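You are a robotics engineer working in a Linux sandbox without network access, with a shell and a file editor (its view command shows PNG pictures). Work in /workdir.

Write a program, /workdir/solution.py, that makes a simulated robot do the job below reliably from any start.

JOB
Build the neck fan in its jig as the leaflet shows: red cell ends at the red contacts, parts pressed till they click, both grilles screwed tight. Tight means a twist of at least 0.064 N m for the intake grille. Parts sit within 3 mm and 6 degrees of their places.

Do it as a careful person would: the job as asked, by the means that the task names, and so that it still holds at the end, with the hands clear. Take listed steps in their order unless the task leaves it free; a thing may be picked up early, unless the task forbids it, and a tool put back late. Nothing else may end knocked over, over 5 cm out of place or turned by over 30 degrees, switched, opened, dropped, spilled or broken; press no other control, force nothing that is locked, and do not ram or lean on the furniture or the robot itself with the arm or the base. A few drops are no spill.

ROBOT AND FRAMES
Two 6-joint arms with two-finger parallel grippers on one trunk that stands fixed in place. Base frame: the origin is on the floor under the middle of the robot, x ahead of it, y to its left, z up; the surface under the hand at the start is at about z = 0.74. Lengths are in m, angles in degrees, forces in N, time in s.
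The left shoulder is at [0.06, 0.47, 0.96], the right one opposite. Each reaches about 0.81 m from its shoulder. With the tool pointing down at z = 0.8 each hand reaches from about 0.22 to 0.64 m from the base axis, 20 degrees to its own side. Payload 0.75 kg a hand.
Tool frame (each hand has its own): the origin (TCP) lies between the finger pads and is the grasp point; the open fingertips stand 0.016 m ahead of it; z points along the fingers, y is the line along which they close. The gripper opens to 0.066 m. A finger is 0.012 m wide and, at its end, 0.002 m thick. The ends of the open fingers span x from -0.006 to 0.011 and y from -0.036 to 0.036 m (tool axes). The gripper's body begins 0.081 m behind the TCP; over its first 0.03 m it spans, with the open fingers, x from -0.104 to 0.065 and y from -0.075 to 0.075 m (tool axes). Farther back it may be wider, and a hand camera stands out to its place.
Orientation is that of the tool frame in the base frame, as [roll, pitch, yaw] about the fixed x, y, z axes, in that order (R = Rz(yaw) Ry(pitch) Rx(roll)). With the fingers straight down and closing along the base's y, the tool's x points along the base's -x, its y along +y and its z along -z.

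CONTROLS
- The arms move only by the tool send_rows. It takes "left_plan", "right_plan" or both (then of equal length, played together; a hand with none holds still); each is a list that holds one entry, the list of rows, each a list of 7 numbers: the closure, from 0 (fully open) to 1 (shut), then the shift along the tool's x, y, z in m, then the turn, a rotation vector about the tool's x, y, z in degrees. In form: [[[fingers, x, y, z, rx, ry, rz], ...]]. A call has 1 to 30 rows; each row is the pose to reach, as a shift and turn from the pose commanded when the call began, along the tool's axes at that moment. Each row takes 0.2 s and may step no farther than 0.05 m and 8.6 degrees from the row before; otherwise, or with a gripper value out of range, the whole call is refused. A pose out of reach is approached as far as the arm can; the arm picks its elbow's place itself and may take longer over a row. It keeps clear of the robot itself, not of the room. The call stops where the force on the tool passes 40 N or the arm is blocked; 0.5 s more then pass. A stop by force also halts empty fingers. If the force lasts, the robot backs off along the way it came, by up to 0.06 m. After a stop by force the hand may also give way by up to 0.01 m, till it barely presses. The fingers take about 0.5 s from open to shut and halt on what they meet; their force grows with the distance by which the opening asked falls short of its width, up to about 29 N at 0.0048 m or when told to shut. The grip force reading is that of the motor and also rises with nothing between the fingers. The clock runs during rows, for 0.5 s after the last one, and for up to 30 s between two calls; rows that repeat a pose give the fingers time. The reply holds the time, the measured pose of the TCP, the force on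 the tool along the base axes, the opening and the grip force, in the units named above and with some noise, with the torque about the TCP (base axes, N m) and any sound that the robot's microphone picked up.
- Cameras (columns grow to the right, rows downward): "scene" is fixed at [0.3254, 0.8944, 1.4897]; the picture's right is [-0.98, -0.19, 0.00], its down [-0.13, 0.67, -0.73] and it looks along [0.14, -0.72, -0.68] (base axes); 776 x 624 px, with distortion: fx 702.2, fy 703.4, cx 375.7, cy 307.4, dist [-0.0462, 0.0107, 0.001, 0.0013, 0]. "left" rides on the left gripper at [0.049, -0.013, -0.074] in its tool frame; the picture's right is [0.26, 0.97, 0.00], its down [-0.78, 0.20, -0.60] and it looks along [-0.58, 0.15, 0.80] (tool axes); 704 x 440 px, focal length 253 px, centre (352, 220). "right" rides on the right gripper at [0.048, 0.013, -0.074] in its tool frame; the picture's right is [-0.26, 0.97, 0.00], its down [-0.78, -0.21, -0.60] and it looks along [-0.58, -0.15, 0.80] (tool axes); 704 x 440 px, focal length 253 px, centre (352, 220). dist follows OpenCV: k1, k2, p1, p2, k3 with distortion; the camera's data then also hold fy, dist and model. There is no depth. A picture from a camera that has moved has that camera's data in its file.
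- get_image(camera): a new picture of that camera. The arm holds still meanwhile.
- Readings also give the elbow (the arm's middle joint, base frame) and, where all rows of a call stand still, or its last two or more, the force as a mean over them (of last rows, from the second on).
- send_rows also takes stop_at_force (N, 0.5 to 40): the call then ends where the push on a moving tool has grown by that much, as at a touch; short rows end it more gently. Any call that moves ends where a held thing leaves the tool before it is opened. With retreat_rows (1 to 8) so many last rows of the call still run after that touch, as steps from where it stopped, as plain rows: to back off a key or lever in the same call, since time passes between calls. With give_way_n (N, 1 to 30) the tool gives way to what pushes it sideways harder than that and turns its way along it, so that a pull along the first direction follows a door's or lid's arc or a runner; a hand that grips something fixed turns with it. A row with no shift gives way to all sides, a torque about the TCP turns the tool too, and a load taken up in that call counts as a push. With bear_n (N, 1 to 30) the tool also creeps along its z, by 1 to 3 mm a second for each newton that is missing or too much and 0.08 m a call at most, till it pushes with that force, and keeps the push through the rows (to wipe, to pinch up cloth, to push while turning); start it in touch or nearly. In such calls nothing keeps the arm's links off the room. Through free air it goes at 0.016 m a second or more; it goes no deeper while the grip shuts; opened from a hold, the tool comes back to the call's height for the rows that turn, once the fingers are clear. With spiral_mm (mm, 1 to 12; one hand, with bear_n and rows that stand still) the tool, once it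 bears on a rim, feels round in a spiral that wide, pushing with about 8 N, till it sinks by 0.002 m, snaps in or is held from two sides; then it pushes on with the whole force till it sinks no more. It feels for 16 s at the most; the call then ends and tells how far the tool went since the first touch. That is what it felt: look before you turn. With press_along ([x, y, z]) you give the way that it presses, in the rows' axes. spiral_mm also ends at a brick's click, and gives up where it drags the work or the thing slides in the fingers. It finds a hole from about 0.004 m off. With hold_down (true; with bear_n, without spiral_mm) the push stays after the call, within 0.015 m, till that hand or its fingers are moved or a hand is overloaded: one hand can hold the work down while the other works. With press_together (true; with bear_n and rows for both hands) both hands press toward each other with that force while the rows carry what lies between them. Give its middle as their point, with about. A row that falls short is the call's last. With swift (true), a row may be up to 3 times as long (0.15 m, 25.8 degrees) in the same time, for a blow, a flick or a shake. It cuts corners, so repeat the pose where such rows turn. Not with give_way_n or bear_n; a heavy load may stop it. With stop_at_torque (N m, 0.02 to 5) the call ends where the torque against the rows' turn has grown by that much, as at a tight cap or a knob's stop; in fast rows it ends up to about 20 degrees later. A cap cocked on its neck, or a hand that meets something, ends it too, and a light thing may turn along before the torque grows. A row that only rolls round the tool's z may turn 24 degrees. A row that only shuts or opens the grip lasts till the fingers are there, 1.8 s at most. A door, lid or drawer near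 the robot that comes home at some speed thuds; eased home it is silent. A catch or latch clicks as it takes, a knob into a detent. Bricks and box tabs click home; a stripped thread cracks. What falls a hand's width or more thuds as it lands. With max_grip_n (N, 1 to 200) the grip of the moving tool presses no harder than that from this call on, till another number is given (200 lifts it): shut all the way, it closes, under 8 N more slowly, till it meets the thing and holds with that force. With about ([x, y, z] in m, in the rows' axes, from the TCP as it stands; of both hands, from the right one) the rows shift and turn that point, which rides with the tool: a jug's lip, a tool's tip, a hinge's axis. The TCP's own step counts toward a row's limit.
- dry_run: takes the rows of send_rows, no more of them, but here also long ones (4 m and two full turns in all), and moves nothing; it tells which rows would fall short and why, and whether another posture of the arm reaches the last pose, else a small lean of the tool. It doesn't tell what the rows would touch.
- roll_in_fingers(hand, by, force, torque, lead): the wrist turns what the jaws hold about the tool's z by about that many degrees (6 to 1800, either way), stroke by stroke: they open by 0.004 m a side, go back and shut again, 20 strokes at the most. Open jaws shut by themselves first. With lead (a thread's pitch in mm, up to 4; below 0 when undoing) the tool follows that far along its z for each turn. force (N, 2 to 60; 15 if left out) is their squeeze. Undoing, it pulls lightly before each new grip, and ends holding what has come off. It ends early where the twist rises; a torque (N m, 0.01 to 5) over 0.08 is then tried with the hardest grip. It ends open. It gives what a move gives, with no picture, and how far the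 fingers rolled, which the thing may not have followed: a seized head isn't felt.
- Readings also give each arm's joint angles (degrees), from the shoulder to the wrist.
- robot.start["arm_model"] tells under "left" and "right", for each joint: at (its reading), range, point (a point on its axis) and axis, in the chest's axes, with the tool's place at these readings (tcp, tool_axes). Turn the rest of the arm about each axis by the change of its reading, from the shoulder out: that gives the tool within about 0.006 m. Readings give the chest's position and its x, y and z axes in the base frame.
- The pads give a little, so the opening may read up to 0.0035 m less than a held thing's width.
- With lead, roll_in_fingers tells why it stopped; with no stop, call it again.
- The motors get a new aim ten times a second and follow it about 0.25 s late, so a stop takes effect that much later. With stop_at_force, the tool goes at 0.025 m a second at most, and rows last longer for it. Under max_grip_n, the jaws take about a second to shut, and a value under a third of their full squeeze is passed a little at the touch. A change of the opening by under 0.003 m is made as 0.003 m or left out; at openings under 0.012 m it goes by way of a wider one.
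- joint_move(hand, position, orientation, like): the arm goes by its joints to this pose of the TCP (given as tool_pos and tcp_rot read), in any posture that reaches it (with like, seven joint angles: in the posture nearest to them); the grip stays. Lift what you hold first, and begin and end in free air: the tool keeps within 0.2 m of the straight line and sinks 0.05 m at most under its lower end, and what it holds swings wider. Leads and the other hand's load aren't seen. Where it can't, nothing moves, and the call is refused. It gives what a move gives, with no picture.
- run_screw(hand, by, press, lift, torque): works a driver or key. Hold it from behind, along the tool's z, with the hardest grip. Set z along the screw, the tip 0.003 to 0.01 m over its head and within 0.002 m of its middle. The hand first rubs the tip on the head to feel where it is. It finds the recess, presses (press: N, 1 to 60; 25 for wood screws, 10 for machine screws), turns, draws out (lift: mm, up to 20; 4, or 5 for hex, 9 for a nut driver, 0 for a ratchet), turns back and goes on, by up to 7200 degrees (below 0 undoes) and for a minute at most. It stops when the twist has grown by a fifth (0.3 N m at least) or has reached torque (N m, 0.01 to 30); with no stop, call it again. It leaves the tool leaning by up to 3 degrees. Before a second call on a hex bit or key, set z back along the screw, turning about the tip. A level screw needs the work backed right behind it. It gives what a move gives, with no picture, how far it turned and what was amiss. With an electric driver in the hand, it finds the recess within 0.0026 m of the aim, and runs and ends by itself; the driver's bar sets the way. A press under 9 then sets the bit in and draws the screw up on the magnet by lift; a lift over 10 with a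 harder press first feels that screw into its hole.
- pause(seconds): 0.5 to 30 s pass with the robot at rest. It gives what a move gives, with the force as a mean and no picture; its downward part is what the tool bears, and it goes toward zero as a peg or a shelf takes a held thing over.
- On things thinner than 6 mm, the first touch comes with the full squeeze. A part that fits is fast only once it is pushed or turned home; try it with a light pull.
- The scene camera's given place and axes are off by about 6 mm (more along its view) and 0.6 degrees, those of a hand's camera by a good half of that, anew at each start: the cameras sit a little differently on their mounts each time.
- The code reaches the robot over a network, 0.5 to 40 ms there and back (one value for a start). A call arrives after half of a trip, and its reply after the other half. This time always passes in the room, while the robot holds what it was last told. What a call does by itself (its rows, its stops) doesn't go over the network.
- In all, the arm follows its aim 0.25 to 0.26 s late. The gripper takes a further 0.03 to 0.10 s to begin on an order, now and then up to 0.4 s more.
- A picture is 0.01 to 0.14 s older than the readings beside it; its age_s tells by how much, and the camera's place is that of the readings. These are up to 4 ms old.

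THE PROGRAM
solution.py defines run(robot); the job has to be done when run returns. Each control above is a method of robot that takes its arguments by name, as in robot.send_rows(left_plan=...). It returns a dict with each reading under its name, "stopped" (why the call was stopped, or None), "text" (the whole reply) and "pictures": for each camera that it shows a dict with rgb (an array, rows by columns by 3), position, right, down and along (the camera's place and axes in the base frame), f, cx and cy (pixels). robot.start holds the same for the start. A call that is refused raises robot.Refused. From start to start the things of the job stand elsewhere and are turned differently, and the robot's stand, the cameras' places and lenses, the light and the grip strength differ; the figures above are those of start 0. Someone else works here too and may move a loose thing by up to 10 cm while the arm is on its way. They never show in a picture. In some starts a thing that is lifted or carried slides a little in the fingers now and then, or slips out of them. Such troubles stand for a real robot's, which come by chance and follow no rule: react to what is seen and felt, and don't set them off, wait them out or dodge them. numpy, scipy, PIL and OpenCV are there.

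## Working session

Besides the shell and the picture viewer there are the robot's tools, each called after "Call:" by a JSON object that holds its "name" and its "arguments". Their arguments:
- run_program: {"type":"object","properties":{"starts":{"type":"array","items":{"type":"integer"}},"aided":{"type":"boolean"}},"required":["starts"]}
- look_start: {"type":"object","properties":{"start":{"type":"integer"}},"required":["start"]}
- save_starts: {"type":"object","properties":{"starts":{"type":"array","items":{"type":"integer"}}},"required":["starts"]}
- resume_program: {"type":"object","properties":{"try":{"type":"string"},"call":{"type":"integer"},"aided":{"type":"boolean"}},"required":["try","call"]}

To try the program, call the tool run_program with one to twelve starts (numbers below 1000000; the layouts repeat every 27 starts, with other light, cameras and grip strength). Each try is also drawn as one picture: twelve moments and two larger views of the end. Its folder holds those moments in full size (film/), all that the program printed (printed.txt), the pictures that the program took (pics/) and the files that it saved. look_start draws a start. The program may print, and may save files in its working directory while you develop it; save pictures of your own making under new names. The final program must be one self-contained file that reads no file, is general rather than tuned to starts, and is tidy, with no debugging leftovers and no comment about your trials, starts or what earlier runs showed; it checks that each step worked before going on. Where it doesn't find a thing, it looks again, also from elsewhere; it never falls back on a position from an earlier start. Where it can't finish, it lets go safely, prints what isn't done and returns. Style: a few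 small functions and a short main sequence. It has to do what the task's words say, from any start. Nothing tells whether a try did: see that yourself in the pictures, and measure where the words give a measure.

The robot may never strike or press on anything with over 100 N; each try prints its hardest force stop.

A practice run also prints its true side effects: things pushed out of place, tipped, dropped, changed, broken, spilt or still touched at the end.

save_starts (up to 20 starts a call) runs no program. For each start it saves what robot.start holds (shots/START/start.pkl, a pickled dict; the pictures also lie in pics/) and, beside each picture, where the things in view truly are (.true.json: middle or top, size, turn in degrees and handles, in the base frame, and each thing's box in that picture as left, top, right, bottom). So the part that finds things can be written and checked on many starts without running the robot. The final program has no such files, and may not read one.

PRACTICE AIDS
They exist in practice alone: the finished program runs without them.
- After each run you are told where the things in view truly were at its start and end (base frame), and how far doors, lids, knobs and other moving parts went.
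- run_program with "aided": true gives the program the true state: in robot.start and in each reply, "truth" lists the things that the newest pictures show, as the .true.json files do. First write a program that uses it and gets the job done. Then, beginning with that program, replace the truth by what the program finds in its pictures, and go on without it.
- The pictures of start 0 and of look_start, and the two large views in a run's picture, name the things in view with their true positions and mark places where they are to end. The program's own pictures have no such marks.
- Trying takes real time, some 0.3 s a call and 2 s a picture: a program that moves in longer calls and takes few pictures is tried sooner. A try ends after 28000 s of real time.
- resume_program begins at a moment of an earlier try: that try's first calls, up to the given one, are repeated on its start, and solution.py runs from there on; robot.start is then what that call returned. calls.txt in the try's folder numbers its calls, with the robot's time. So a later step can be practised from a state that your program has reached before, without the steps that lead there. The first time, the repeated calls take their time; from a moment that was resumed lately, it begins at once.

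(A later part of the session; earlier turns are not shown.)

Call:
{"name": "run_program", "arguments": {"starts": [146,157,144,145,149,156,138,161,135,143,136,140], "aided": true}}

```text
start 146: the program ran to its end; ended at 2420 s after 1665 calls; force stops 1, the hardest at 43 N; side effects: none; picture: runs/045_start146/film.png
truly, at the start (base frame, m): blower motor middle [0.451, -0.348, 0.745], turned 171.0 degrees; white impeller middle [0.528, -0.122, 0.749], turned -9.0 degrees; purple cell middle [0.419, 0.236, 0.754], turned -107.0 degrees; charge board middle [0.411, -0.147, 0.748], turned 67.0 degrees; socket cover middle [0.635, 0.26, 0.749], turned -95.0 degrees; intake grille middle [0.629, -0.131, 0.745], turned -177.0 degrees; blower motor middle [0.472, -0.29, 0.745], turned 114.0 degrees; white impeller middle [0.435, -0.091, 0.749], turned 12.0 degrees; purple cell middle [0.406, 0.194, 0.754], turned -107.0 degrees; switch board middle [0.558, -0.192, 0.746], turned -79.0 degrees; button cover middle [0.562, 0.421, 0.749], turned -49.0 degrees; intake grille middle [0.646, -0.244, 0.745], turned -1.0 degrees; orange button middle [0.462, -0.232, 0.745], turned -42.0 degrees; neck pad middle [0.747, -0.239, 0.747], turned 93.0 degrees; cell cradle middle [0.413, 0.216, 0.744], turned -107.0 degrees; neck fan shell middle [0.604, 0.07, 0.765], turned -90.0 degrees
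truly, at the end (base frame, m): socket cover middle [0.575, 0.135, 0.767], turned -90.0 degrees; intake grille middle [0.521, 0.135, 0.781], turned -90.0 degrees; switch board middle [0.64, 0.003, 0.769], turned -92.0 degrees; button cover middle [0.575, 0.003, 0.767], turned -90.0 degrees; intake grille middle [0.521, 0.003, 0.781], turned 30.0 degrees; orange button middle [0.64, 0.003, 0.782], turned -58.0 degrees; neck pad middle [0.689, 0.07, 0.769], turned -90.0 degrees; cell cradle middle [0.413, 0.216, 0.744], turned -107.0 degrees
button cover: it slipped out of the fingers
button: it is not where it was
button: the fingers did not get it
The neck fan is built.
wall 3928 cpu 288

start 157: the program ran to its end; ended at 2054 s after 1407 calls; force stops 0; side effects: none; picture: runs/045_start157/film.png
truly, at the start (base frame, m): blower motor middle [0.433, 0.111, 0.745], turned 93.0 degrees; white impeller middle [0.516, -0.15, 0.749], turned -147.0 degrees; purple cell middle [0.432, 0.337, 0.754], turned -62.0 degrees; charge board middle [0.384, -0.017, 0.748], turned 8.0 degrees; socket cover middle [0.62, 0.31, 0.749], turned -90.0 degrees; intake grille middle [0.598, -0.1, 0.745], turned 172.0 degrees; blower motor middle [0.464, -0.046, 0.745], turned -80.0 degrees; white impeller middle [0.6, -0.032, 0.749], turned 86.0 degrees; purple cell middle [0.453, 0.298, 0.754], turned -62.0 degrees; switch board middle [0.426, -0.108, 0.746], turned 12.0 degrees; button cover middle [0.689, 0.447, 0.749], turned -152.0 degrees; intake grille middle [0.601, -0.303, 0.745], turned -173.0 degrees; orange button middle [0.399, 0.07, 0.745], turned 152.0 degrees; neck pad middle [0.69, -0.118, 0.747], turned -85.0 degrees; cell cradle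 middle [0.442, 0.319, 0.744], turned -62.0 degrees; neck fan shell middle [0.604, 0.12, 0.765], turned -90.0 degrees
truly, at the end (base frame, m): white impeller middle [0.521, 0.053, 0.762], turned -164.0 degrees; charge board middle [0.64, 0.185, 0.764], turned 90.0 degrees; socket cover middle [0.575, 0.185, 0.767], turned -90.0 degrees; intake grille middle [0.521, 0.185, 0.781], turned 129.0 degrees; button cover middle [0.575, 0.053, 0.767], turned -90.0 degrees; intake grille middle [0.521, 0.053, 0.781], turned -96.0 degrees; orange button middle [0.64, 0.053, 0.782], turned 108.0 degrees; neck pad middle [0.689, 0.119, 0.77], turned -89.0 degrees; cell cradle middle [0.441, 0.318, 0.744], turned -62.0 degrees
The neck fan is built.
wall 3450 cpu 224

start 144: the program ran to its end; ended at 1963 s after 1388 calls; force stops 0; side effects: none; picture: runs/045_start144/film.png
truly, at the start (base frame, m): blower motor middle [0.37, 0.011, 0.745], turned -179.0 degrees; white impeller middle [0.482, -0.32, 0.749], turned 85.0 degrees; purple cell middle [0.435, 0.363, 0.754], turned -120.0 degrees; charge board middle [0.416, 0.265, 0.748], turned -115.0 degrees; socket cover middle [0.604, 0.26, 0.749], turned -94.0 degrees; intake grille middle [0.55, -0.132, 0.745], turned 172.0 degrees; blower motor middle [0.354, -0.2, 0.745], turned -49.0 degrees; white impeller middle [0.451, -0.126, 0.749], turned 27.0 degrees; purple cell middle [0.413, 0.325, 0.754], turned -120.0 degrees; switch board middle [0.367, -0.103, 0.746], turned -90.0 degrees; button cover middle [0.64, 0.368, 0.749], turned 93.0 degrees; intake grille middle [0.464, -0.216, 0.745], turned -70.0 degrees; orange button middle [0.589, -0.188, 0.745], turned -53.0 degrees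; neck pad middle [0.657, -0.21, 0.747], turned 83.0 degrees; cell cradle middle [0.425, 0.345, 0.744], turned -120.0 degrees; neck fan shell middle [0.554, 0.07, 0.765], turned -90.0 degrees
truly, at the end (base frame, m): white impeller middle [0.471, 0.004, 0.762], turned 72.0 degrees; charge board middle [0.589, 0.137, 0.764], turned 90.0 degrees; socket cover middle [0.524, 0.136, 0.767], turned -90.0 degrees; intake grille middle [0.47, 0.136, 0.781], turned -143.0 degrees; white impeller middle [0.47, 0.136, 0.762], turned -17.0 degrees; switch board middle [0.59, 0.005, 0.769], turned 90.0 degrees; button cover middle [0.525, 0.004, 0.767], turned -90.0 degrees; intake grille middle [0.471, 0.004, 0.781], turned -26.0 degrees; orange button middle [0.59, 0.005, 0.782], turned 36.0 degrees; neck pad middle [0.639, 0.071, 0.77], turned -90.0 degrees; cell cradle middle [0.423, 0.342, 0.744], turned -120.0 degrees
The neck fan is built.
wall 3275 cpu 243

start 145: the program ran to its end; ended at 1882 s after 1336 calls; force stops 0; side effects: none; picture: runs/045_start145/film.png
truly, at the start (base frame, m): blower motor middle [0.469, -0.095, 0.745], turned -64.0 degrees; white impeller middle [0.364, -0.245, 0.749], turned -8.0 degrees; purple cell middle [0.412, 0.303, 0.754], turned -78.0 degrees; charge board middle [0.325, 0.114, 0.748], turned -100.0 degrees; socket cover middle [0.569, 0.273, 0.749], turned -93.0 degrees; intake grille middle [0.549, -0.117, 0.745], turned -92.0 degrees; blower motor middle [0.448, -0.324, 0.745], turned -148.0 degrees; white impeller middle [0.332, -0.012, 0.749], turned -96.0 degrees; purple cell middle [0.421, 0.26, 0.754], turned -78.0 degrees; switch board middle [0.352, -0.087, 0.746], turned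 33.0 degrees; button cover middle [0.564, 0.461, 0.749], turned 147.0 degrees; intake grille middle [0.528, -0.213, 0.745], turned 159.0 degrees; orange button middle [0.389, -0.187, 0.745], turned -106.0 degrees; neck pad middle [0.65, -0.224, 0.747], turned -112.0 degrees; cell cradle middle [0.416, 0.282, 0.744], turned -78.0 degrees; neck fan shell middle [0.554, 0.07, 0.765], turned -90.0 degrees
truly, at the end (base frame, m): white impeller middle [0.47, 0.004, 0.762], turned 126.0 degrees; charge board middle [0.588, 0.137, 0.764], turned 91.0 degrees; socket cover middle [0.524, 0.136, 0.767], turned -90.0 degrees; intake grille middle [0.469, 0.136, 0.781], turned -46.0 degrees; white impeller middle [0.469, 0.136, 0.762], turned -66.0 degrees; switch board middle [0.589, 0.005, 0.769], turned -88.0 degrees; button cover middle [0.525, 0.004, 0.767], turned -90.0 degrees; intake grille middle [0.47, 0.004, 0.781], turned -170.0 degrees; orange button middle [0.589, 0.005, 0.782], turned 133.0 degrees; neck pad middle [0.638, 0.071, 0.77], turned -90.0 degrees; cell cradle middle [0.416, 0.284, 0.744], turned -78.0 degrees
The neck fan is built.
wall 3266 cpu 241

start 149: the program ran to its end; ended at 1977 s after 1406 calls; force stops 0; side effects: none; picture: runs/045_start149/film.png
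truly, at the start (base frame, m): blower motor middle [0.337, 0.059, 0.745], turned 5.0 degrees; white impeller middle [0.529, -0.287, 0.749], turned 101.0 degrees; purple cell middle [0.357, 0.27, 0.754], turned -87.0 degrees; charge board middle [0.512, 0.353, 0.748], turned -53.0 degrees; socket cover middle [0.615, 0.271, 0.749], turned -75.0 degrees; intake grille middle [0.638, -0.122, 0.745], turned -62.0 degrees; blower motor middle [0.383, -0.007, 0.745], turned -89.0 degrees; white impeller middle [0.415, -0.308, 0.749], turned -156.0 degrees; purple cell middle [0.36, 0.226, 0.754], turned -87.0 degrees; switch board middle [0.38, 0.169, 0.746], turned 115.0 degrees; button cover middle [0.703, 0.426, 0.749], turned -43.0 degrees; intake grille middle [0.491, -0.145, 0.745], turned 100.0 degrees; orange button middle [0.387, -0.086, 0.745], turned 25.0 degrees; neck pad middle [0.644, -0.248, 0.747], turned 59.0 degrees; cell cradle middle [0.358, 0.249, 0.744], turned -87.0 degrees; neck fan shell middle [0.554, 0.07, 0.765], turned -90.0 degrees
truly, at the end (base frame, m): charge board middle [0.59, 0.136, 0.764], turned 90.0 degrees; socket cover middle [0.525, 0.137, 0.767], turned -90.0 degrees; intake grille middle [0.471, 0.137, 0.781], turned -108.0 degrees; switch board middle [0.589, 0.004, 0.769], turned 92.0 degrees; button cover middle [0.525, 0.005, 0.767], turned -90.0 degrees; intake grille middle [0.47, 0.005, 0.781], turned 85.0 degrees; orange button middle [0.589, 0.004, 0.782], turned -20.0 degrees; neck pad middle [0.639, 0.07, 0.77], turned -90.0 degrees; cell cradle middle [0.359, 0.249, 0.744], turned -87.0 degrees
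motor: it is not where it was
The neck fan is built.
wall 3444 cpu 259

start 156: the program ran to its end; ended at 2047 s after 1431 calls; force stops 0; side effects: none; picture: runs/045_start156/film.png
truly, at the start (base frame, m): blower motor middle [0.477, -0.227, 0.745], turned -79.0 degrees; white impeller middle [0.365, -0.241, 0.749], turned 179.0 degrees; purple cell middle [0.39, 0.298, 0.754], turned -89.0 degrees; charge board middle [0.338, 0.076, 0.748], turned -130.0 degrees; socket cover middle [0.548, 0.266, 0.749], turned -85.0 degrees; intake grille middle [0.518, -0.138, 0.745], turned -57.0 degrees; blower motor middle [0.354, 0.021, 0.745], turned 123.0 degrees; white impeller middle [0.41, -0.141, 0.749], turned -115.0 degrees; purple cell middle [0.391, 0.254, 0.754], turned -89.0 degrees; switch board middle [0.316, 0.161, 0.746], turned -75.0 degrees; button cover middle [0.557, 0.447, 0.749], turned -24.0 degrees; intake grille middle [0.567, -0.242, 0.745], turned -150.0 degrees; orange button middle [0.372, -0.028, 0.745], turned -106.0 degrees; neck pad middle [0.648, -0.182, 0.747], turned 91.0 degrees; cell cradle middle [0.391, 0.277, 0.744], turned -89.0 degrees; neck fan shell middle [0.553, 0.07, 0.765], turned -90.0 degrees
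truly, at the end (base frame, m): white impeller middle [0.47, 0.005, 0.762], turned -48.0 degrees; charge board middle [0.59, 0.136, 0.764], turned 91.0 degrees; socket cover middle [0.525, 0.136, 0.767], turned -90.0 degrees; intake grille middle [0.471, 0.137, 0.781], turned 17.0 degrees; white impeller middle [0.471, 0.137, 0.762], turned -101.0 degrees; switch board middle [0.589, 0.004, 0.769], turned 89.0 degrees; button cover middle [0.525, 0.004, 0.767], turned -90.0 degrees; intake grille middle [0.47, 0.005, 0.781], turned -120.0 degrees; orange button middle [0.589, 0.004, 0.782], turned -149.0 degrees; neck pad middle [0.639, 0.071, 0.77], turned -90.0 degrees; cell cradle middle [0.39, 0.277, 0.744], turned -89.0 degrees
cell: it missed its place
The neck fan is built.
wall 3556 cpu 254

start 138: the program ran to its end; ended at 2640 s after 1833 calls; force stops 4, the hardest at 40 N; side effects: none; picture: runs/045_start138/film.png
truly, at the start (base frame, m): blower motor middle [0.435, -0.263, 0.745], turned 158.0 degrees; white impeller middle [0.391, -0.175, 0.749], turned -76.0 degrees; purple cell middle [0.374, 0.242, 0.754], turned -89.0 degrees; charge board middle [0.33, -0.105, 0.748], turned -72.0 degrees; socket cover middle [0.571, 0.208, 0.749], turned -93.0 degrees; intake grille middle [0.52, -0.198, 0.745], turned -75.0 degrees; blower motor middle [0.347, -0.231, 0.745], turned -94.0 degrees; white impeller middle [0.458, -0.325, 0.749], turned 17.0 degrees; purple cell middle [0.375, 0.198, 0.754], turned -89.0 degrees; switch board middle [0.372, 0.075, 0.746], turned 128.0 degrees; button cover middle [0.591, 0.342, 0.749], turned -107.0 degrees; intake grille middle [0.555, -0.338, 0.745], turned -82.0 degrees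; orange button middle [0.359, 0.117, 0.745], turned -9.0 degrees; neck pad middle [0.655, -0.255, 0.747], turned -100.0 degrees; cell cradle middle [0.375, 0.221, 0.744], turned -89.0 degrees; neck fan shell middle [0.553, 0.02, 0.765], turned -90.0 degrees
truly, at the end (base frame, m): white impeller middle [0.469, 0.086, 0.762], turned 38.0 degrees; charge board middle [0.588, 0.087, 0.764], turned 90.0 degrees; socket cover middle [0.524, 0.086, 0.767], turned -90.0 degrees; intake grille middle [0.469, 0.086, 0.781], turned -28.0 degrees; white impeller middle [0.47, -0.046, 0.762], turned 95.0 degrees; switch board middle [0.589, -0.045, 0.77], turned 91.0 degrees; button cover middle [0.524, -0.046, 0.767], turned -90.0 degrees; intake grille middle [0.47, -0.046, 0.781], turned -66.0 degrees; orange button middle [0.589, -0.045, 0.783], turned -43.0 degrees; neck pad middle [0.638, 0.021, 0.77], turned -90.0 degrees; cell cradle middle [0.375, 0.22, 0.744], turned -89.0 degrees
impeller: it is not where it was
button cover: it does not click
button cover: it does not click
button cover: it does not click
The neck fan is built.
wall 4678 cpu 302

start 161: the program ran to its end; ended at 1850 s after 1271 calls; force stops 0; side effects: none; picture: runs/045_start161/film.png
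truly, at the start (base frame, m): blower motor middle [0.333, 0.076, 0.745], turned -85.0 degrees; white impeller middle [0.446, -0.11, 0.749], turned 104.0 degrees; purple cell middle [0.304, 0.302, 0.754], turned -82.0 degrees; charge board middle [0.33, 0.118, 0.748], turned 66.0 degrees; socket cover middle [0.334, 0.447, 0.749], turned -179.0 degrees; intake grille middle [0.458, -0.201, 0.745], turned 89.0 degrees; blower motor middle [0.376, -0.104, 0.745], turned -7.0 degrees; white impeller middle [0.373, -0.283, 0.749], turned -121.0 degrees; purple cell middle [0.31, 0.259, 0.754], turned -82.0 degrees; switch board middle [0.357, 0.0, 0.746], turned 124.0 degrees; button cover middle [0.559, 0.388, 0.749], turned -20.0 degrees; intake grille middle [0.477, -0.269, 0.745], turned 100.0 degrees; orange button middle [0.343, -0.198, 0.745], turned -3.0 degrees; neck pad middle [0.613, -0.16, 0.747], turned -104.0 degrees; cell cradle middle [0.306, 0.282, 0.744], turned -82.0 degrees; neck fan shell middle [0.503, 0.07, 0.765], turned -90.0 degrees
truly, at the end (base frame, m): socket cover middle [0.475, 0.137, 0.767], turned -90.0 degrees; intake grille middle [0.421, 0.137, 0.781], turned 120.0 degrees; switch board middle [0.54, 0.004, 0.769], turned -90.0 degrees; button cover middle [0.475, 0.005, 0.767], turned -90.0 degrees; orange button middle [0.54, 0.004, 0.782], turned -93.0 degrees; neck pad middle [0.589, 0.071, 0.77], turned -90.0 degrees; cell cradle middle [0.306, 0.282, 0.744], turned -82.0 degrees; neck fan shell middle [0.504, 0.071, 0.765], turned -90.0 degrees
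impeller: it is not where it was
The neck fan is built.
wall 3252 cpu 292

start 135: the program ran to its end; ended at 2249 s after 1491 calls; force stops 0; side effects: none; picture: runs/045_start135/film.png
truly, at the start (base frame, m): blower motor middle [0.441, -0.098, 0.745], turned -173.0 degrees; white impeller middle [0.315, 0.046, 0.749], turned -104.0 degrees; purple cell middle [0.327, 0.411, 0.754], turned -107.0 degrees; charge board middle [0.444, -0.025, 0.748], turned -7.0 degrees; socket cover middle [0.564, 0.391, 0.749], turned -77.0 degrees; intake grille middle [0.558, -0.009, 0.745], turned -96.0 degrees; blower motor middle [0.385, -0.108, 0.745], turned -4.0 degrees; white impeller middle [0.281, -0.102, 0.749], turned -135.0 degrees; purple cell middle [0.314, 0.369, 0.754], turned -107.0 degrees; switch board middle [0.361, 0.133, 0.749], turned 45.0 degrees; button cover middle [0.584, 0.501, 0.749], turned 90.0 degrees; intake grille middle [0.575, -0.114, 0.745], turned -137.0 degrees; orange button middle [0.351, -0.057, 0.745], turned 125.0 degrees; neck pad middle [0.665, -0.091, 0.747], turned 89.0 degrees; neck fan shell middle [0.504, 0.17, 0.765], turned -90.0 degrees; cell cradle middle [0.321, 0.391, 0.744], turned -107.0 degrees
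truly, at the end (base frame, m): charge board middle [0.54, 0.235, 0.764], turned 90.0 degrees; socket cover middle [0.475, 0.235, 0.767], turned -90.0 degrees; intake grille middle [0.421, 0.235, 0.781], turned 46.0 degrees; switch board middle [0.54, 0.103, 0.769], turned 89.0 degrees; button cover middle [0.475, 0.103, 0.767], turned -90.0 degrees; orange button middle [0.54, 0.103, 0.782], turned 169.0 degrees; neck pad middle [0.589, 0.169, 0.77], turned -90.0 degrees; cell cradle middle [0.321, 0.391, 0.744], turned -107.0 degrees; neck fan shell middle [0.504, 0.169, 0.765], turned -90.0 degrees
switch board: it is not where it was
charge board: it is not where it was
The neck fan is built.
wall 3789 cpu 378

start 143: the program ran to its end; ended at 1925 s after 1281 calls; force stops 0; side effects: none; picture: runs/045_start143/film.png
truly, at the start (base frame, m): blower motor middle [0.227, -0.14, 0.745], turned 140.0 degrees; white impeller middle [0.331, -0.133, 0.749], turned 38.0 degrees; purple cell middle [0.221, 0.35, 0.754], turned -87.0 degrees; charge board middle [0.228, -0.033, 0.748], turned 35.0 degrees; socket cover middle [0.478, 0.298, 0.749], turned -96.0 degrees; intake grille middle [0.385, -0.059, 0.745], turned -79.0 degrees; blower motor middle [0.574, -0.148, 0.745], turned 134.0 degrees; white impeller middle [0.218, 0.118, 0.749], turned -92.0 degrees; purple cell middle [0.223, 0.306, 0.754], turned -87.0 degrees; switch board middle [0.258, 0.438, 0.746], turned 35.0 degrees; button cover middle [0.494, 0.389, 0.749], turned -88.0 degrees; intake grille middle [0.446, -0.241, 0.745], turned 81.0 degrees; orange button middle [0.228, -0.205, 0.745], turned -178.0 degrees; neck pad middle [0.483, -0.115, 0.747],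 turned -90.0 degrees; neck fan shell middle [0.404, 0.12, 0.765], turned -90.0 degrees; cell cradle middle [0.222, 0.33, 0.744], turned -87.0 degrees
truly, at the end (base frame, m): white impeller middle [0.32, 0.055, 0.762], turned 55.0 degrees; socket cover middle [0.375, 0.187, 0.767], turned -90.0 degrees; intake grille middle [0.32, 0.187, 0.781], turned 87.0 degrees; button cover middle [0.375, 0.055, 0.767], turned -90.0 degrees; intake grille middle [0.32, 0.055, 0.781], turned 97.0 degrees; orange button middle [0.439, 0.055, 0.782], turned 77.0 degrees; neck pad middle [0.489, 0.121, 0.77], turned -90.0 degrees; cell cradle middle [0.222, 0.329, 0.744], turned -87.0 degrees; neck fan shell middle [0.404, 0.121, 0.765], turned -90.0 degrees
motor: it is not where it was
The neck fan is built.
wall 3383 cpu 281

start 136: the program ran to its end; ended at 2014 s after 1356 calls; force stops 0; side effects: none; picture: runs/045_start136/film.png
truly, at the start (base frame, m): blower motor middle [0.322, 0.085, 0.745], turned 175.0 degrees; white impeller middle [0.417, -0.359, 0.749], turned -112.0 degrees; purple cell middle [0.329, 0.203, 0.754], turned -108.0 degrees; charge board middle [0.329, -0.01, 0.748], turned 19.0 degrees; socket cover middle [0.585, 0.24, 0.749], turned -87.0 degrees; intake grille middle [0.476, -0.173, 0.745], turned 127.0 degrees; blower motor middle [0.365, -0.134, 0.745], turned 153.0 degrees; white impeller middle [0.343, -0.323, 0.749], turned 1.0 degrees; purple cell middle [0.315, 0.161, 0.754], turned -108.0 degrees; switch board middle [0.434, 0.158, 0.746], turned 83.0 degrees; button cover middle [0.476, 0.399, 0.749], turned -33.0 degrees; intake grille middle [0.458, -0.28, 0.745], turned -88.0 degrees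; orange button middle [0.267, -0.139, 0.745], turned 65.0 degrees; neck pad middle [0.582, -0.286, 0.747], turned -81.0 degrees; cell cradle middle [0.322, 0.183, 0.744], turned -108.0 degrees; neck fan shell middle [0.503, 0.02, 0.765], turned -90.0 degrees
truly, at the end (base frame, m): white impeller middle [0.42, -0.045, 0.762], turned -82.0 degrees; socket cover middle [0.475, 0.087, 0.767], turned -90.0 degrees; intake grille middle [0.42, 0.087, 0.781], turned 107.0 degrees; white impeller middle [0.42, 0.087, 0.762], turned 71.0 degrees; switch board middle [0.539, -0.045, 0.769], turned -91.0 degrees; button cover middle [0.475, -0.045, 0.767], turned -90.0 degrees; intake grille middle [0.42, -0.045, 0.781], turned -72.0 degrees; orange button middle [0.539, -0.045, 0.782], turned -129.0 degrees; neck pad middle [0.589, 0.021, 0.77], turned -91.0 degrees; cell cradle middle [0.322, 0.183, 0.744], turned -108.0 degrees
motor: it is not where it was
The neck fan is built.
wall 3520 cpu 244

start 140: the program ran to its end; ended at 1732 s after 1152 calls; force stops 0; side effects: none; picture: runs/045_start140/film.png
truly, at the start (base frame, m): blower motor middle [0.544, -0.154, 0.745], turned -128.0 degrees; white impeller middle [0.314, 0.132, 0.749], turned -90.0 degrees; purple cell middle [0.383, 0.449, 0.754], turned -102.0 degrees; charge board middle [0.374, 0.345, 0.748], turned -30.0 degrees; socket cover middle [0.537, 0.35, 0.749], turned -90.0 degrees; intake grille middle [0.573, -0.005, 0.745], turned -119.0 degrees; blower motor middle [0.343, 0.077, 0.745], turned 8.0 degrees; white impeller middle [0.328, -0.024, 0.749], turned 166.0 degrees; purple cell middle [0.374, 0.406, 0.754], turned -102.0 degrees; switch board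 middle [0.347, 0.541, 0.746], turned 169.0 degrees; button cover middle [0.532, 0.578, 0.749], turned 21.0 degrees; intake grille middle [0.402, -0.033, 0.745], turned -73.0 degrees; orange button middle [0.263, -0.031, 0.745], turned 91.0 degrees; neck pad middle [0.645, -0.139, 0.747], turned -81.0 degrees; cell cradle middle [0.379, 0.429, 0.744], turned -102.0 degrees; neck fan shell middle [0.504, 0.17, 0.765], turned -90.0 degrees
truly, at the end (base frame, m): white impeller middle [0.42, 0.236, 0.762], turned -59.0 degrees; charge board middle [0.539, 0.236, 0.764], turned -89.0 degrees; socket cover middle [0.475, 0.236, 0.767], turned -90.0 degrees; intake grille middle [0.42, 0.236, 0.781], turned 70.0 degrees; white impeller middle [0.421, 0.104, 0.762], turned 150.0 degrees; switch board middle [0.54, 0.104, 0.769], turned -89.0 degrees; button cover middle [0.475, 0.104, 0.767], turned -90.0 degrees; intake grille middle [0.421, 0.104, 0.781], turned -58.0 degrees; orange button middle [0.54, 0.104, 0.782], turned -149.0 degrees; neck pad middle [0.589, 0.171, 0.77], turned -90.0 degrees; cell cradle middle [0.379, 0.429, 0.744], turned -103.0 degrees; neck fan shell middle [0.504, 0.17, 0.765], turned -90.0 degrees
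The neck fan is built.
wall 3098 cpu 251
```

```bash
cd /workdir; python dev/sm.py 045_start138 045_start146 045_start156 045_start135 | cut -c1-520; grep -n "pop" runs/045*/log.txt
```

```text
##### 045_start138
57 motor R -122,-253,-1>-144,0 0/0 w22.3 c20.8
100 motor L -144,1,0>F 8/8 w22.3 c20.5 t(0.7,-0.8,8.0) s(1.3,-0.4,0.3) P15!
175 motor R -34,-283,-1>F 8/8 w22.3 c20.5 t(1.1,0.8,0.7) P12!
239 impell R -78,-196,0>-120,-12 0/0 w44.2 c40.9
280 impell L -119,-10,0>F 0/0 w44.2 c41.8 t(0.6,-0.6,1.1) P14!
334 impell R -12,-345,0>F 8/8 w44.2 **impeller: it is not where it was
339 impell R -71,-362,0>F 8/8 w44.2 c42.8 t(0.9,0.9,-0.2) P18!
410 cell L -94,223,10>F 8/14 w18.2 c17.0 t(0.4,-0.5,6.1) s(0.6,-0.7,0.8) P!
460 cell L -93,178,10>-108,0 0/0 w18.2 c17.0
497 cell R -106,-2,9>F 16/20 w18.2 c17.0 t(0.4,0.0,5.3) s(1.0,-0.0,-1.1) P!
543 switch L -107,48,10>-141,-78 40/38 w23 c22.0
586 switch R -140,-79,0>F 32/32 w4.1 c2.5 t(1.2,0.9,-1.0) P16!
646 charge R -139,-125,0>-144,0 0/0 w11.3 c10.9
685 charge L -144,1,0>F 32/32 w11.3 c10.9 t(0.4,-0.3,-0.6) P16!
742 socket L 47,192,0>F 16/16 w53.03 c52.4 t(0.1,-0.1,1.4) P26!
799 button L 66,339,-1>-132,-60 0/0 w53.03 c52.4
846 button R -132,-61,0>F 24/24 w53.03 c52.7 t(1.3,0.6,3.8) s(-0.9,-1.2,0.3) P28x lies 0.82 [ 0.02  0.18 -0.26 -0.31 -0.22  0.09] P33x **button cover: it does not click
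963 button R 0,-66,19>F 16/16 w56.37 c56.1 {[ 985 heard: pop ]} t(1.3,0.7,2.5) s(-0.9,-0.9,1.2) P35x s(1.5,-1.3,-2.2) P34x lies 0.79 [-1.04  1.43  0.3   0.62  0.02 -1.19] {[ 1081 STOPPED stopped in row 2 (right hand): the force on the tool passed its limit at 40 N (the readings are} P6x **button cover: it does not click
1090 button R 0,-66,19>F 32/32 w48.87 c48.4 t(0.3,0.8,2.3) s(4.7,1.0,-3.5) {[ 1152 STOPPED stopped in row 2 (right hand): the force on the tool passed its limit at 40 N (the readings are} P18x lies 0.84 [ 1.49  1.09 -1.86  1.29 -0.37 -0.54] P34x **button cover: it does not click
1206 button R 0,-66,19>F 16/16 w56.37 c56.1 {[ 1230 heard: pop ]} t(1.1,0.7,9.8) s(6.2,1.7,5.3) s(2.4,-3.9,-1.8) {[ 1274 STOPPED stopped in row 2 (right hand): the force on the tool passed its limit at 40 N (the readings are} P-1x lies 0.81 [-0.77  0.41  1.18  1.08 -1.87 -1.57] {[ 1315 STOPPED stopped in row 2 (left hand): the force on the tool passed its limit at 40 N (the readings are } P-2!
1319 grille R 50,-220,0>-108,0 8/8 w47.2 c45.3
1360 grille L -109,0,0>F 0/0 w47.2 c45.3 t(-0.5,0.4,1.9) s(-0.5,1.0,0.7) ~169 ~169 ~169 ~169 ~169 ~170 ~62..
1514 grille R 86,-360,0>F 8/8 w47.2 c46.2 t(0.7,0.5,1.6) s(0.6,0.1,1.0) ~79 ~169 ~170 ~170 ~170 ~170 ~156..
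1672 pad R 204,-278,0>-84,-108 24/24 w24.2 c23.6
1719 pad L -83,-106,0>F 32/32 w24.2 c23.9 t(0.9,-0.8,2.3) s(1.0,-0.8,0.9) P18x lies 0.83 [-0.8   1.12  2.81  0.83 -0.41  0.61]
1780 button R -110,97,0>F 32/32 w14.0 c12.4 t(1.0,0.6,0.9) P! **The neck fan is built. **wall 4678 cpu 302
##### 045_start146
53 motor R -48,-360,-1>-144,-96 0/0 w22.3 c20.7
91 motor L -143,-94,0>F 8/8 w22.3 c20.7 t(1.3,-1.2,7.8) s(1.7,-1.5,-0.3) P34x s(0.0,-0.5,-0.6) {[ 183 STOPPED stopped in row 2 (left hand): the force on the tool passed its limit at 43 N (the readings are f} P7x lies 0.65 [ 0.45 -0.03  0.77  2.11  2.12 -0.52] P18!
227 motor R -68,-418,0>F 24/24 w22.3 c20.7 t(0.3,1.0,-0.2) P16!
291 impell R -84,-161,-1>-108,-48 8/8 w44.2 c42.9
330 impell L -108,-46,0>F 0/0 w44.2 c42.0 t(0.4,-0.7,0.1) P16!
392 impell R 8,-192,0>F 24/24 w44.2 c41.7 t(2.1,1.1,-0.3) P14!
459 cell L -100,166,15>F 8/14 w18.2 c16.8 t(2.6,0.7,2.3) s(3.0,-0.1,-1.2) P!
519 cell L -113,124,15>F 42/41 w18.2 c16.8 t(0.5,-0.4,5.8) s(1.0,-1.2,-0.4) P!
563 switch R 51,-260,10>-141,-54 40/38 w23 c21.9
609 switch L -139,-52,0>F 52/52 w4.1 c2.4 t(1.7,-0.7,0.8) P12!
684 charge R -108,-217,0>-144,-96 0/0 w9.2 c8.7
730 charge L -144,-96,0>F 32/32 w11.3 c10.8 t(2.4,-1.3,-1.6) P14!
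784 socket L 62,194,0>F 16/16 w53.03 c52.5 t(1.3,-0.8,0.8) P29!
846 button L 3,315,0>F 40/40 w56.37 c56.1 {[ 867 STOPPED stopped in row 27 (left hand): the held thing left the tool; the commanded pose is now the measu} **button cover: it slipped out of the fingers
867 button L -20,305,0>F 40/40 w56.37 c56.1 t(1.1,-0.9,1.4) P7!
927 grille R 109,-202,0>-108,0 24/24 w47.2 c46.5
966 grille L -107,1,0>F 0/0 w47.2 c46.8 t(0.5,-0.6,2.4) s(1.3,0.7,0.5) ~169 ~170 ~169 ~170 ~170 ~170 ~44..
1125 grille R 127,-314,0>F 24/24 w47.2 c45.3 t(0.7,0.1,2.1) s(-0.1,-0.5,1.5) ~49 ~90 ~90 ~90 ~90 ~90 ~90 ~90 ~90 ~90 ~90 ~90 ~47..
1410 pad R 211,-310,0>-96,-240 48/48 w24.2 c23.1
1457 pad L -95,-240,0>F 40/40 w24.2 c24.0 t(0.1,-0.3,1.4) P14! lies 0.88 [ 0.24  0.25  0.94  0.32 -0.63  0.17]
1517 button R -58,-301,1>-120,-144 0/0 w14.0 **button: it is not where it was
1523 button R -75,-298,5>F 44/52 w14.0 c0.0 **button: the fingers did not get it
1559 button R -84,-294,6>-120,-144 2/0 w14.0 c12.3
1613 button L -120,-144,0>F 48/48 w14.0 c12.6 t(0.9,-0.6,0.8) P! **The neck fan is built. **wall 3928 cpu 288
##### 045_start156
58 motor L -116,-49,-1>F 8/8 w22.3 c20.4 t(0.9,-0.5,0.2) P15!
116 motor R 7,-297,-1>F 16/16 w22.3 c20.4 t(1.1,1.7,8.3) s(0.3,1.0,-0.9) P10!
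180 impell R -60,-211,0>-120,-48 0/0 w44.2 c40.7
219 impell L -121,-48,0>F 0/0 w44.2 c41.3 t(1.0,-0.9,17.8) s(1.6,-0.9,-0.1) P17!
283 impell R -105,-311,0>F 16/16 w44.2 c42.6 t(1.2,1.0,0.4) P16!
340 cell L -78,229,10>F 8/8 w18.2 c16.9 t(2.4,-1.6,6.4) s(5.4,0.8,0.9) P22x lies 0.34 [-3.42  0.07  3.45  0.01  0.63  1.04] **cell: it missed its place
401 cell R -131,-110,9>-120,-72 0/0 w18.2 c16.9
471 cell L -119,-70,9>F 8/8 w18.2 c16.9 t(1.5,-1.2,5.2) s(0.8,-0.5,-0.7) P!
521 cell L -79,183,10>F 27/27 w18.2 c16.8 t(1.3,-1.2,5.0) s(1.5,-1.4,-0.4) P!
566 switch L -142,94,10>-120,-186 40/38 w23 c21.8
616 switch R -118,-188,0>F 40/40 w4.1 c2.5 t(0.7,1.4,1.9) s(-0.5,0.8,-3.0) P!
668 charge L -131,8,0>F 16/16 w11.3 c10.8 t(1.1,-0.7,2.4) s(1.0,-1.1,1.4) P10!
726 socket L 24,191,0>F 0/0 w53.03 c52.6 t(0.8,-1.0,1.4) P24!
790 button L 66,328,0>F 32/32 w56.37 c56.1 t(1.1,-1.4,0.7) P6!
834 grille R 48,-208,-1>-108,-24 8/8 w47.2 c45.9
877 grille L -108,-22,0>F 0/0 w47.2 c45.8 t(0.9,0.0,0.3) ~170 ~170 ~170 ~170 ~170 ~170 ~53.....
1042 grille R 96,-311,0>F 16/16 w47.2 c45.4 t(0.9,0.5,1.5) ~49 ~130 ~129 ~130 ~130 ~130 ~130 ~130 ~130 ~16..
1273 pad R 161,-252,0>-96,-240 32/32 w24.2 c23.5
1318 pad L -96,-240,0>F 32/32 w24.2 c23.9 t(0.6,-0.2,0.9) P17x lies 0.89 [ 0.35 -0.45  1.73  0.46 -0.45 -0.44]
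1379 button R -99,-97,0>F 40/40 w14.0 c12.7 t(1.6,1.0,3.3) s(0.7,0.4,-0.3) P! **The neck fan is built. **wall 3556 cpu 254
##### 045_start135
75 motor R 21,-267,-1>-144,-192 0/0 w22.3 c20.5
114 motor L -144,-190,0>F 8/8 w22.3 c20.9 t(0.7,-0.5,-0.3) P18! {[ 184 heard: pop ]} P16!
212 motor R -35,-278,-1>-144,-192 0/0 w22.3 c20.5
252 motor L -143,-191,0>F 8/8 w22.3 c20.9 t(0.1,-0.1,0.4) P12!
315 impell L -105,-125,-1>F 0/0 w44.2 c41.8 t(0.3,-0.2,-0.2) P16!
367 impell L -138,-272,-1>F 16/16 w44.2 c41.8 t(1.1,-1.3,19.1) s(2.5,-0.6,1.1) P36!
440 cell L -90,244,10>F 8/8 w18.2 c16.9 t(1.2,0.8,5.6) s(1.0,0.5,0.6) P!
494 cell L -103,201,10>F 12/0 w18.2 c16.9 t(0.2,-0.6,6.1) s(0.6,-1.2,1.3) P!
542 switch R -108,-156,10>-35,-438 0/0 w23 **switch board: it is not where it was
547 switch L -69,-25,8>210,435 24/38 w23 c22.0
645 switch L 211,435,0>F 8/8 w12 c10.8 t(1.6,-0.8,3.0) s(0.7,0.7,-0.3) P16!
697 charge R 25,-196,0>-120,-144 8/8 w11.3 c10.8
741 charge L -119,-141,0>F 0/0 w11.3 **charge board: it is not where it was
752 charge L -28,-162,0>F 0/0 w11.3 c10.8 t(1.4,-0.1,-0.8) P16!
816 socket L 91,209,-1>F 0/0 w53.03 c52.6 t(0.3,0.5,2.2) s(0.8,0.1,1.6) P17!
869 button L 218,332,-1>F 0/0 w53.03 c52.6 t(-0.1,-1.4,2.3) s(0.6,-2.0,1.2) P!
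929 grille R 138,-179,0>-108,-168 32/32 w47.2 c46.4
972 grille L -108,-167,0>F 0/0 w47.2 c45.7 t(0.1,-0.1,1.1) ~170 ~170 ~170 ~169 ~169 ~170 ~63..
1130 grille R 156,-284,0>-84,-168 16/16 w47.2 c45.4
1172 grille L -84,-166,0>F 0/0 w47.2 c45.4 t(-0.6,-0.5,1.9) s(-0.4,-0.3,1.2) ~160 ~170 ~170 ~169 ~170 ~170 ~72..
1338 pad R 230,-261,0>-72,-156 40/40 w24.2 c23.8
1384 pad L -71,-155,0>F 16/16 w24.2 c23.8 t(0.5,-0.3,6.4) s(0.6,-0.1,1.2) P17x lies 0.88 [-0.14  0.36  0.97 -0.48  0.86  0.21]
1442 button L -69,-227,0>F 8/8 w14.0 c13.0 t(0.3,-0.2,1.0) P8! **The neck fan is built. **wall 3789 cpu 378
runs/045_start135/log.txt:57:    [ 184 heard: pop ]
runs/045_start136/log.txt:273:    [ 692 heard: pop ]
runs/045_start138/log.txt:338:    [ 899 heard: pop, snap ]
runs/045_start138/log.txt:361:    [ 985 heard: pop ]
runs/045_start138/log.txt:432:    [ 1230 heard: pop ]
```

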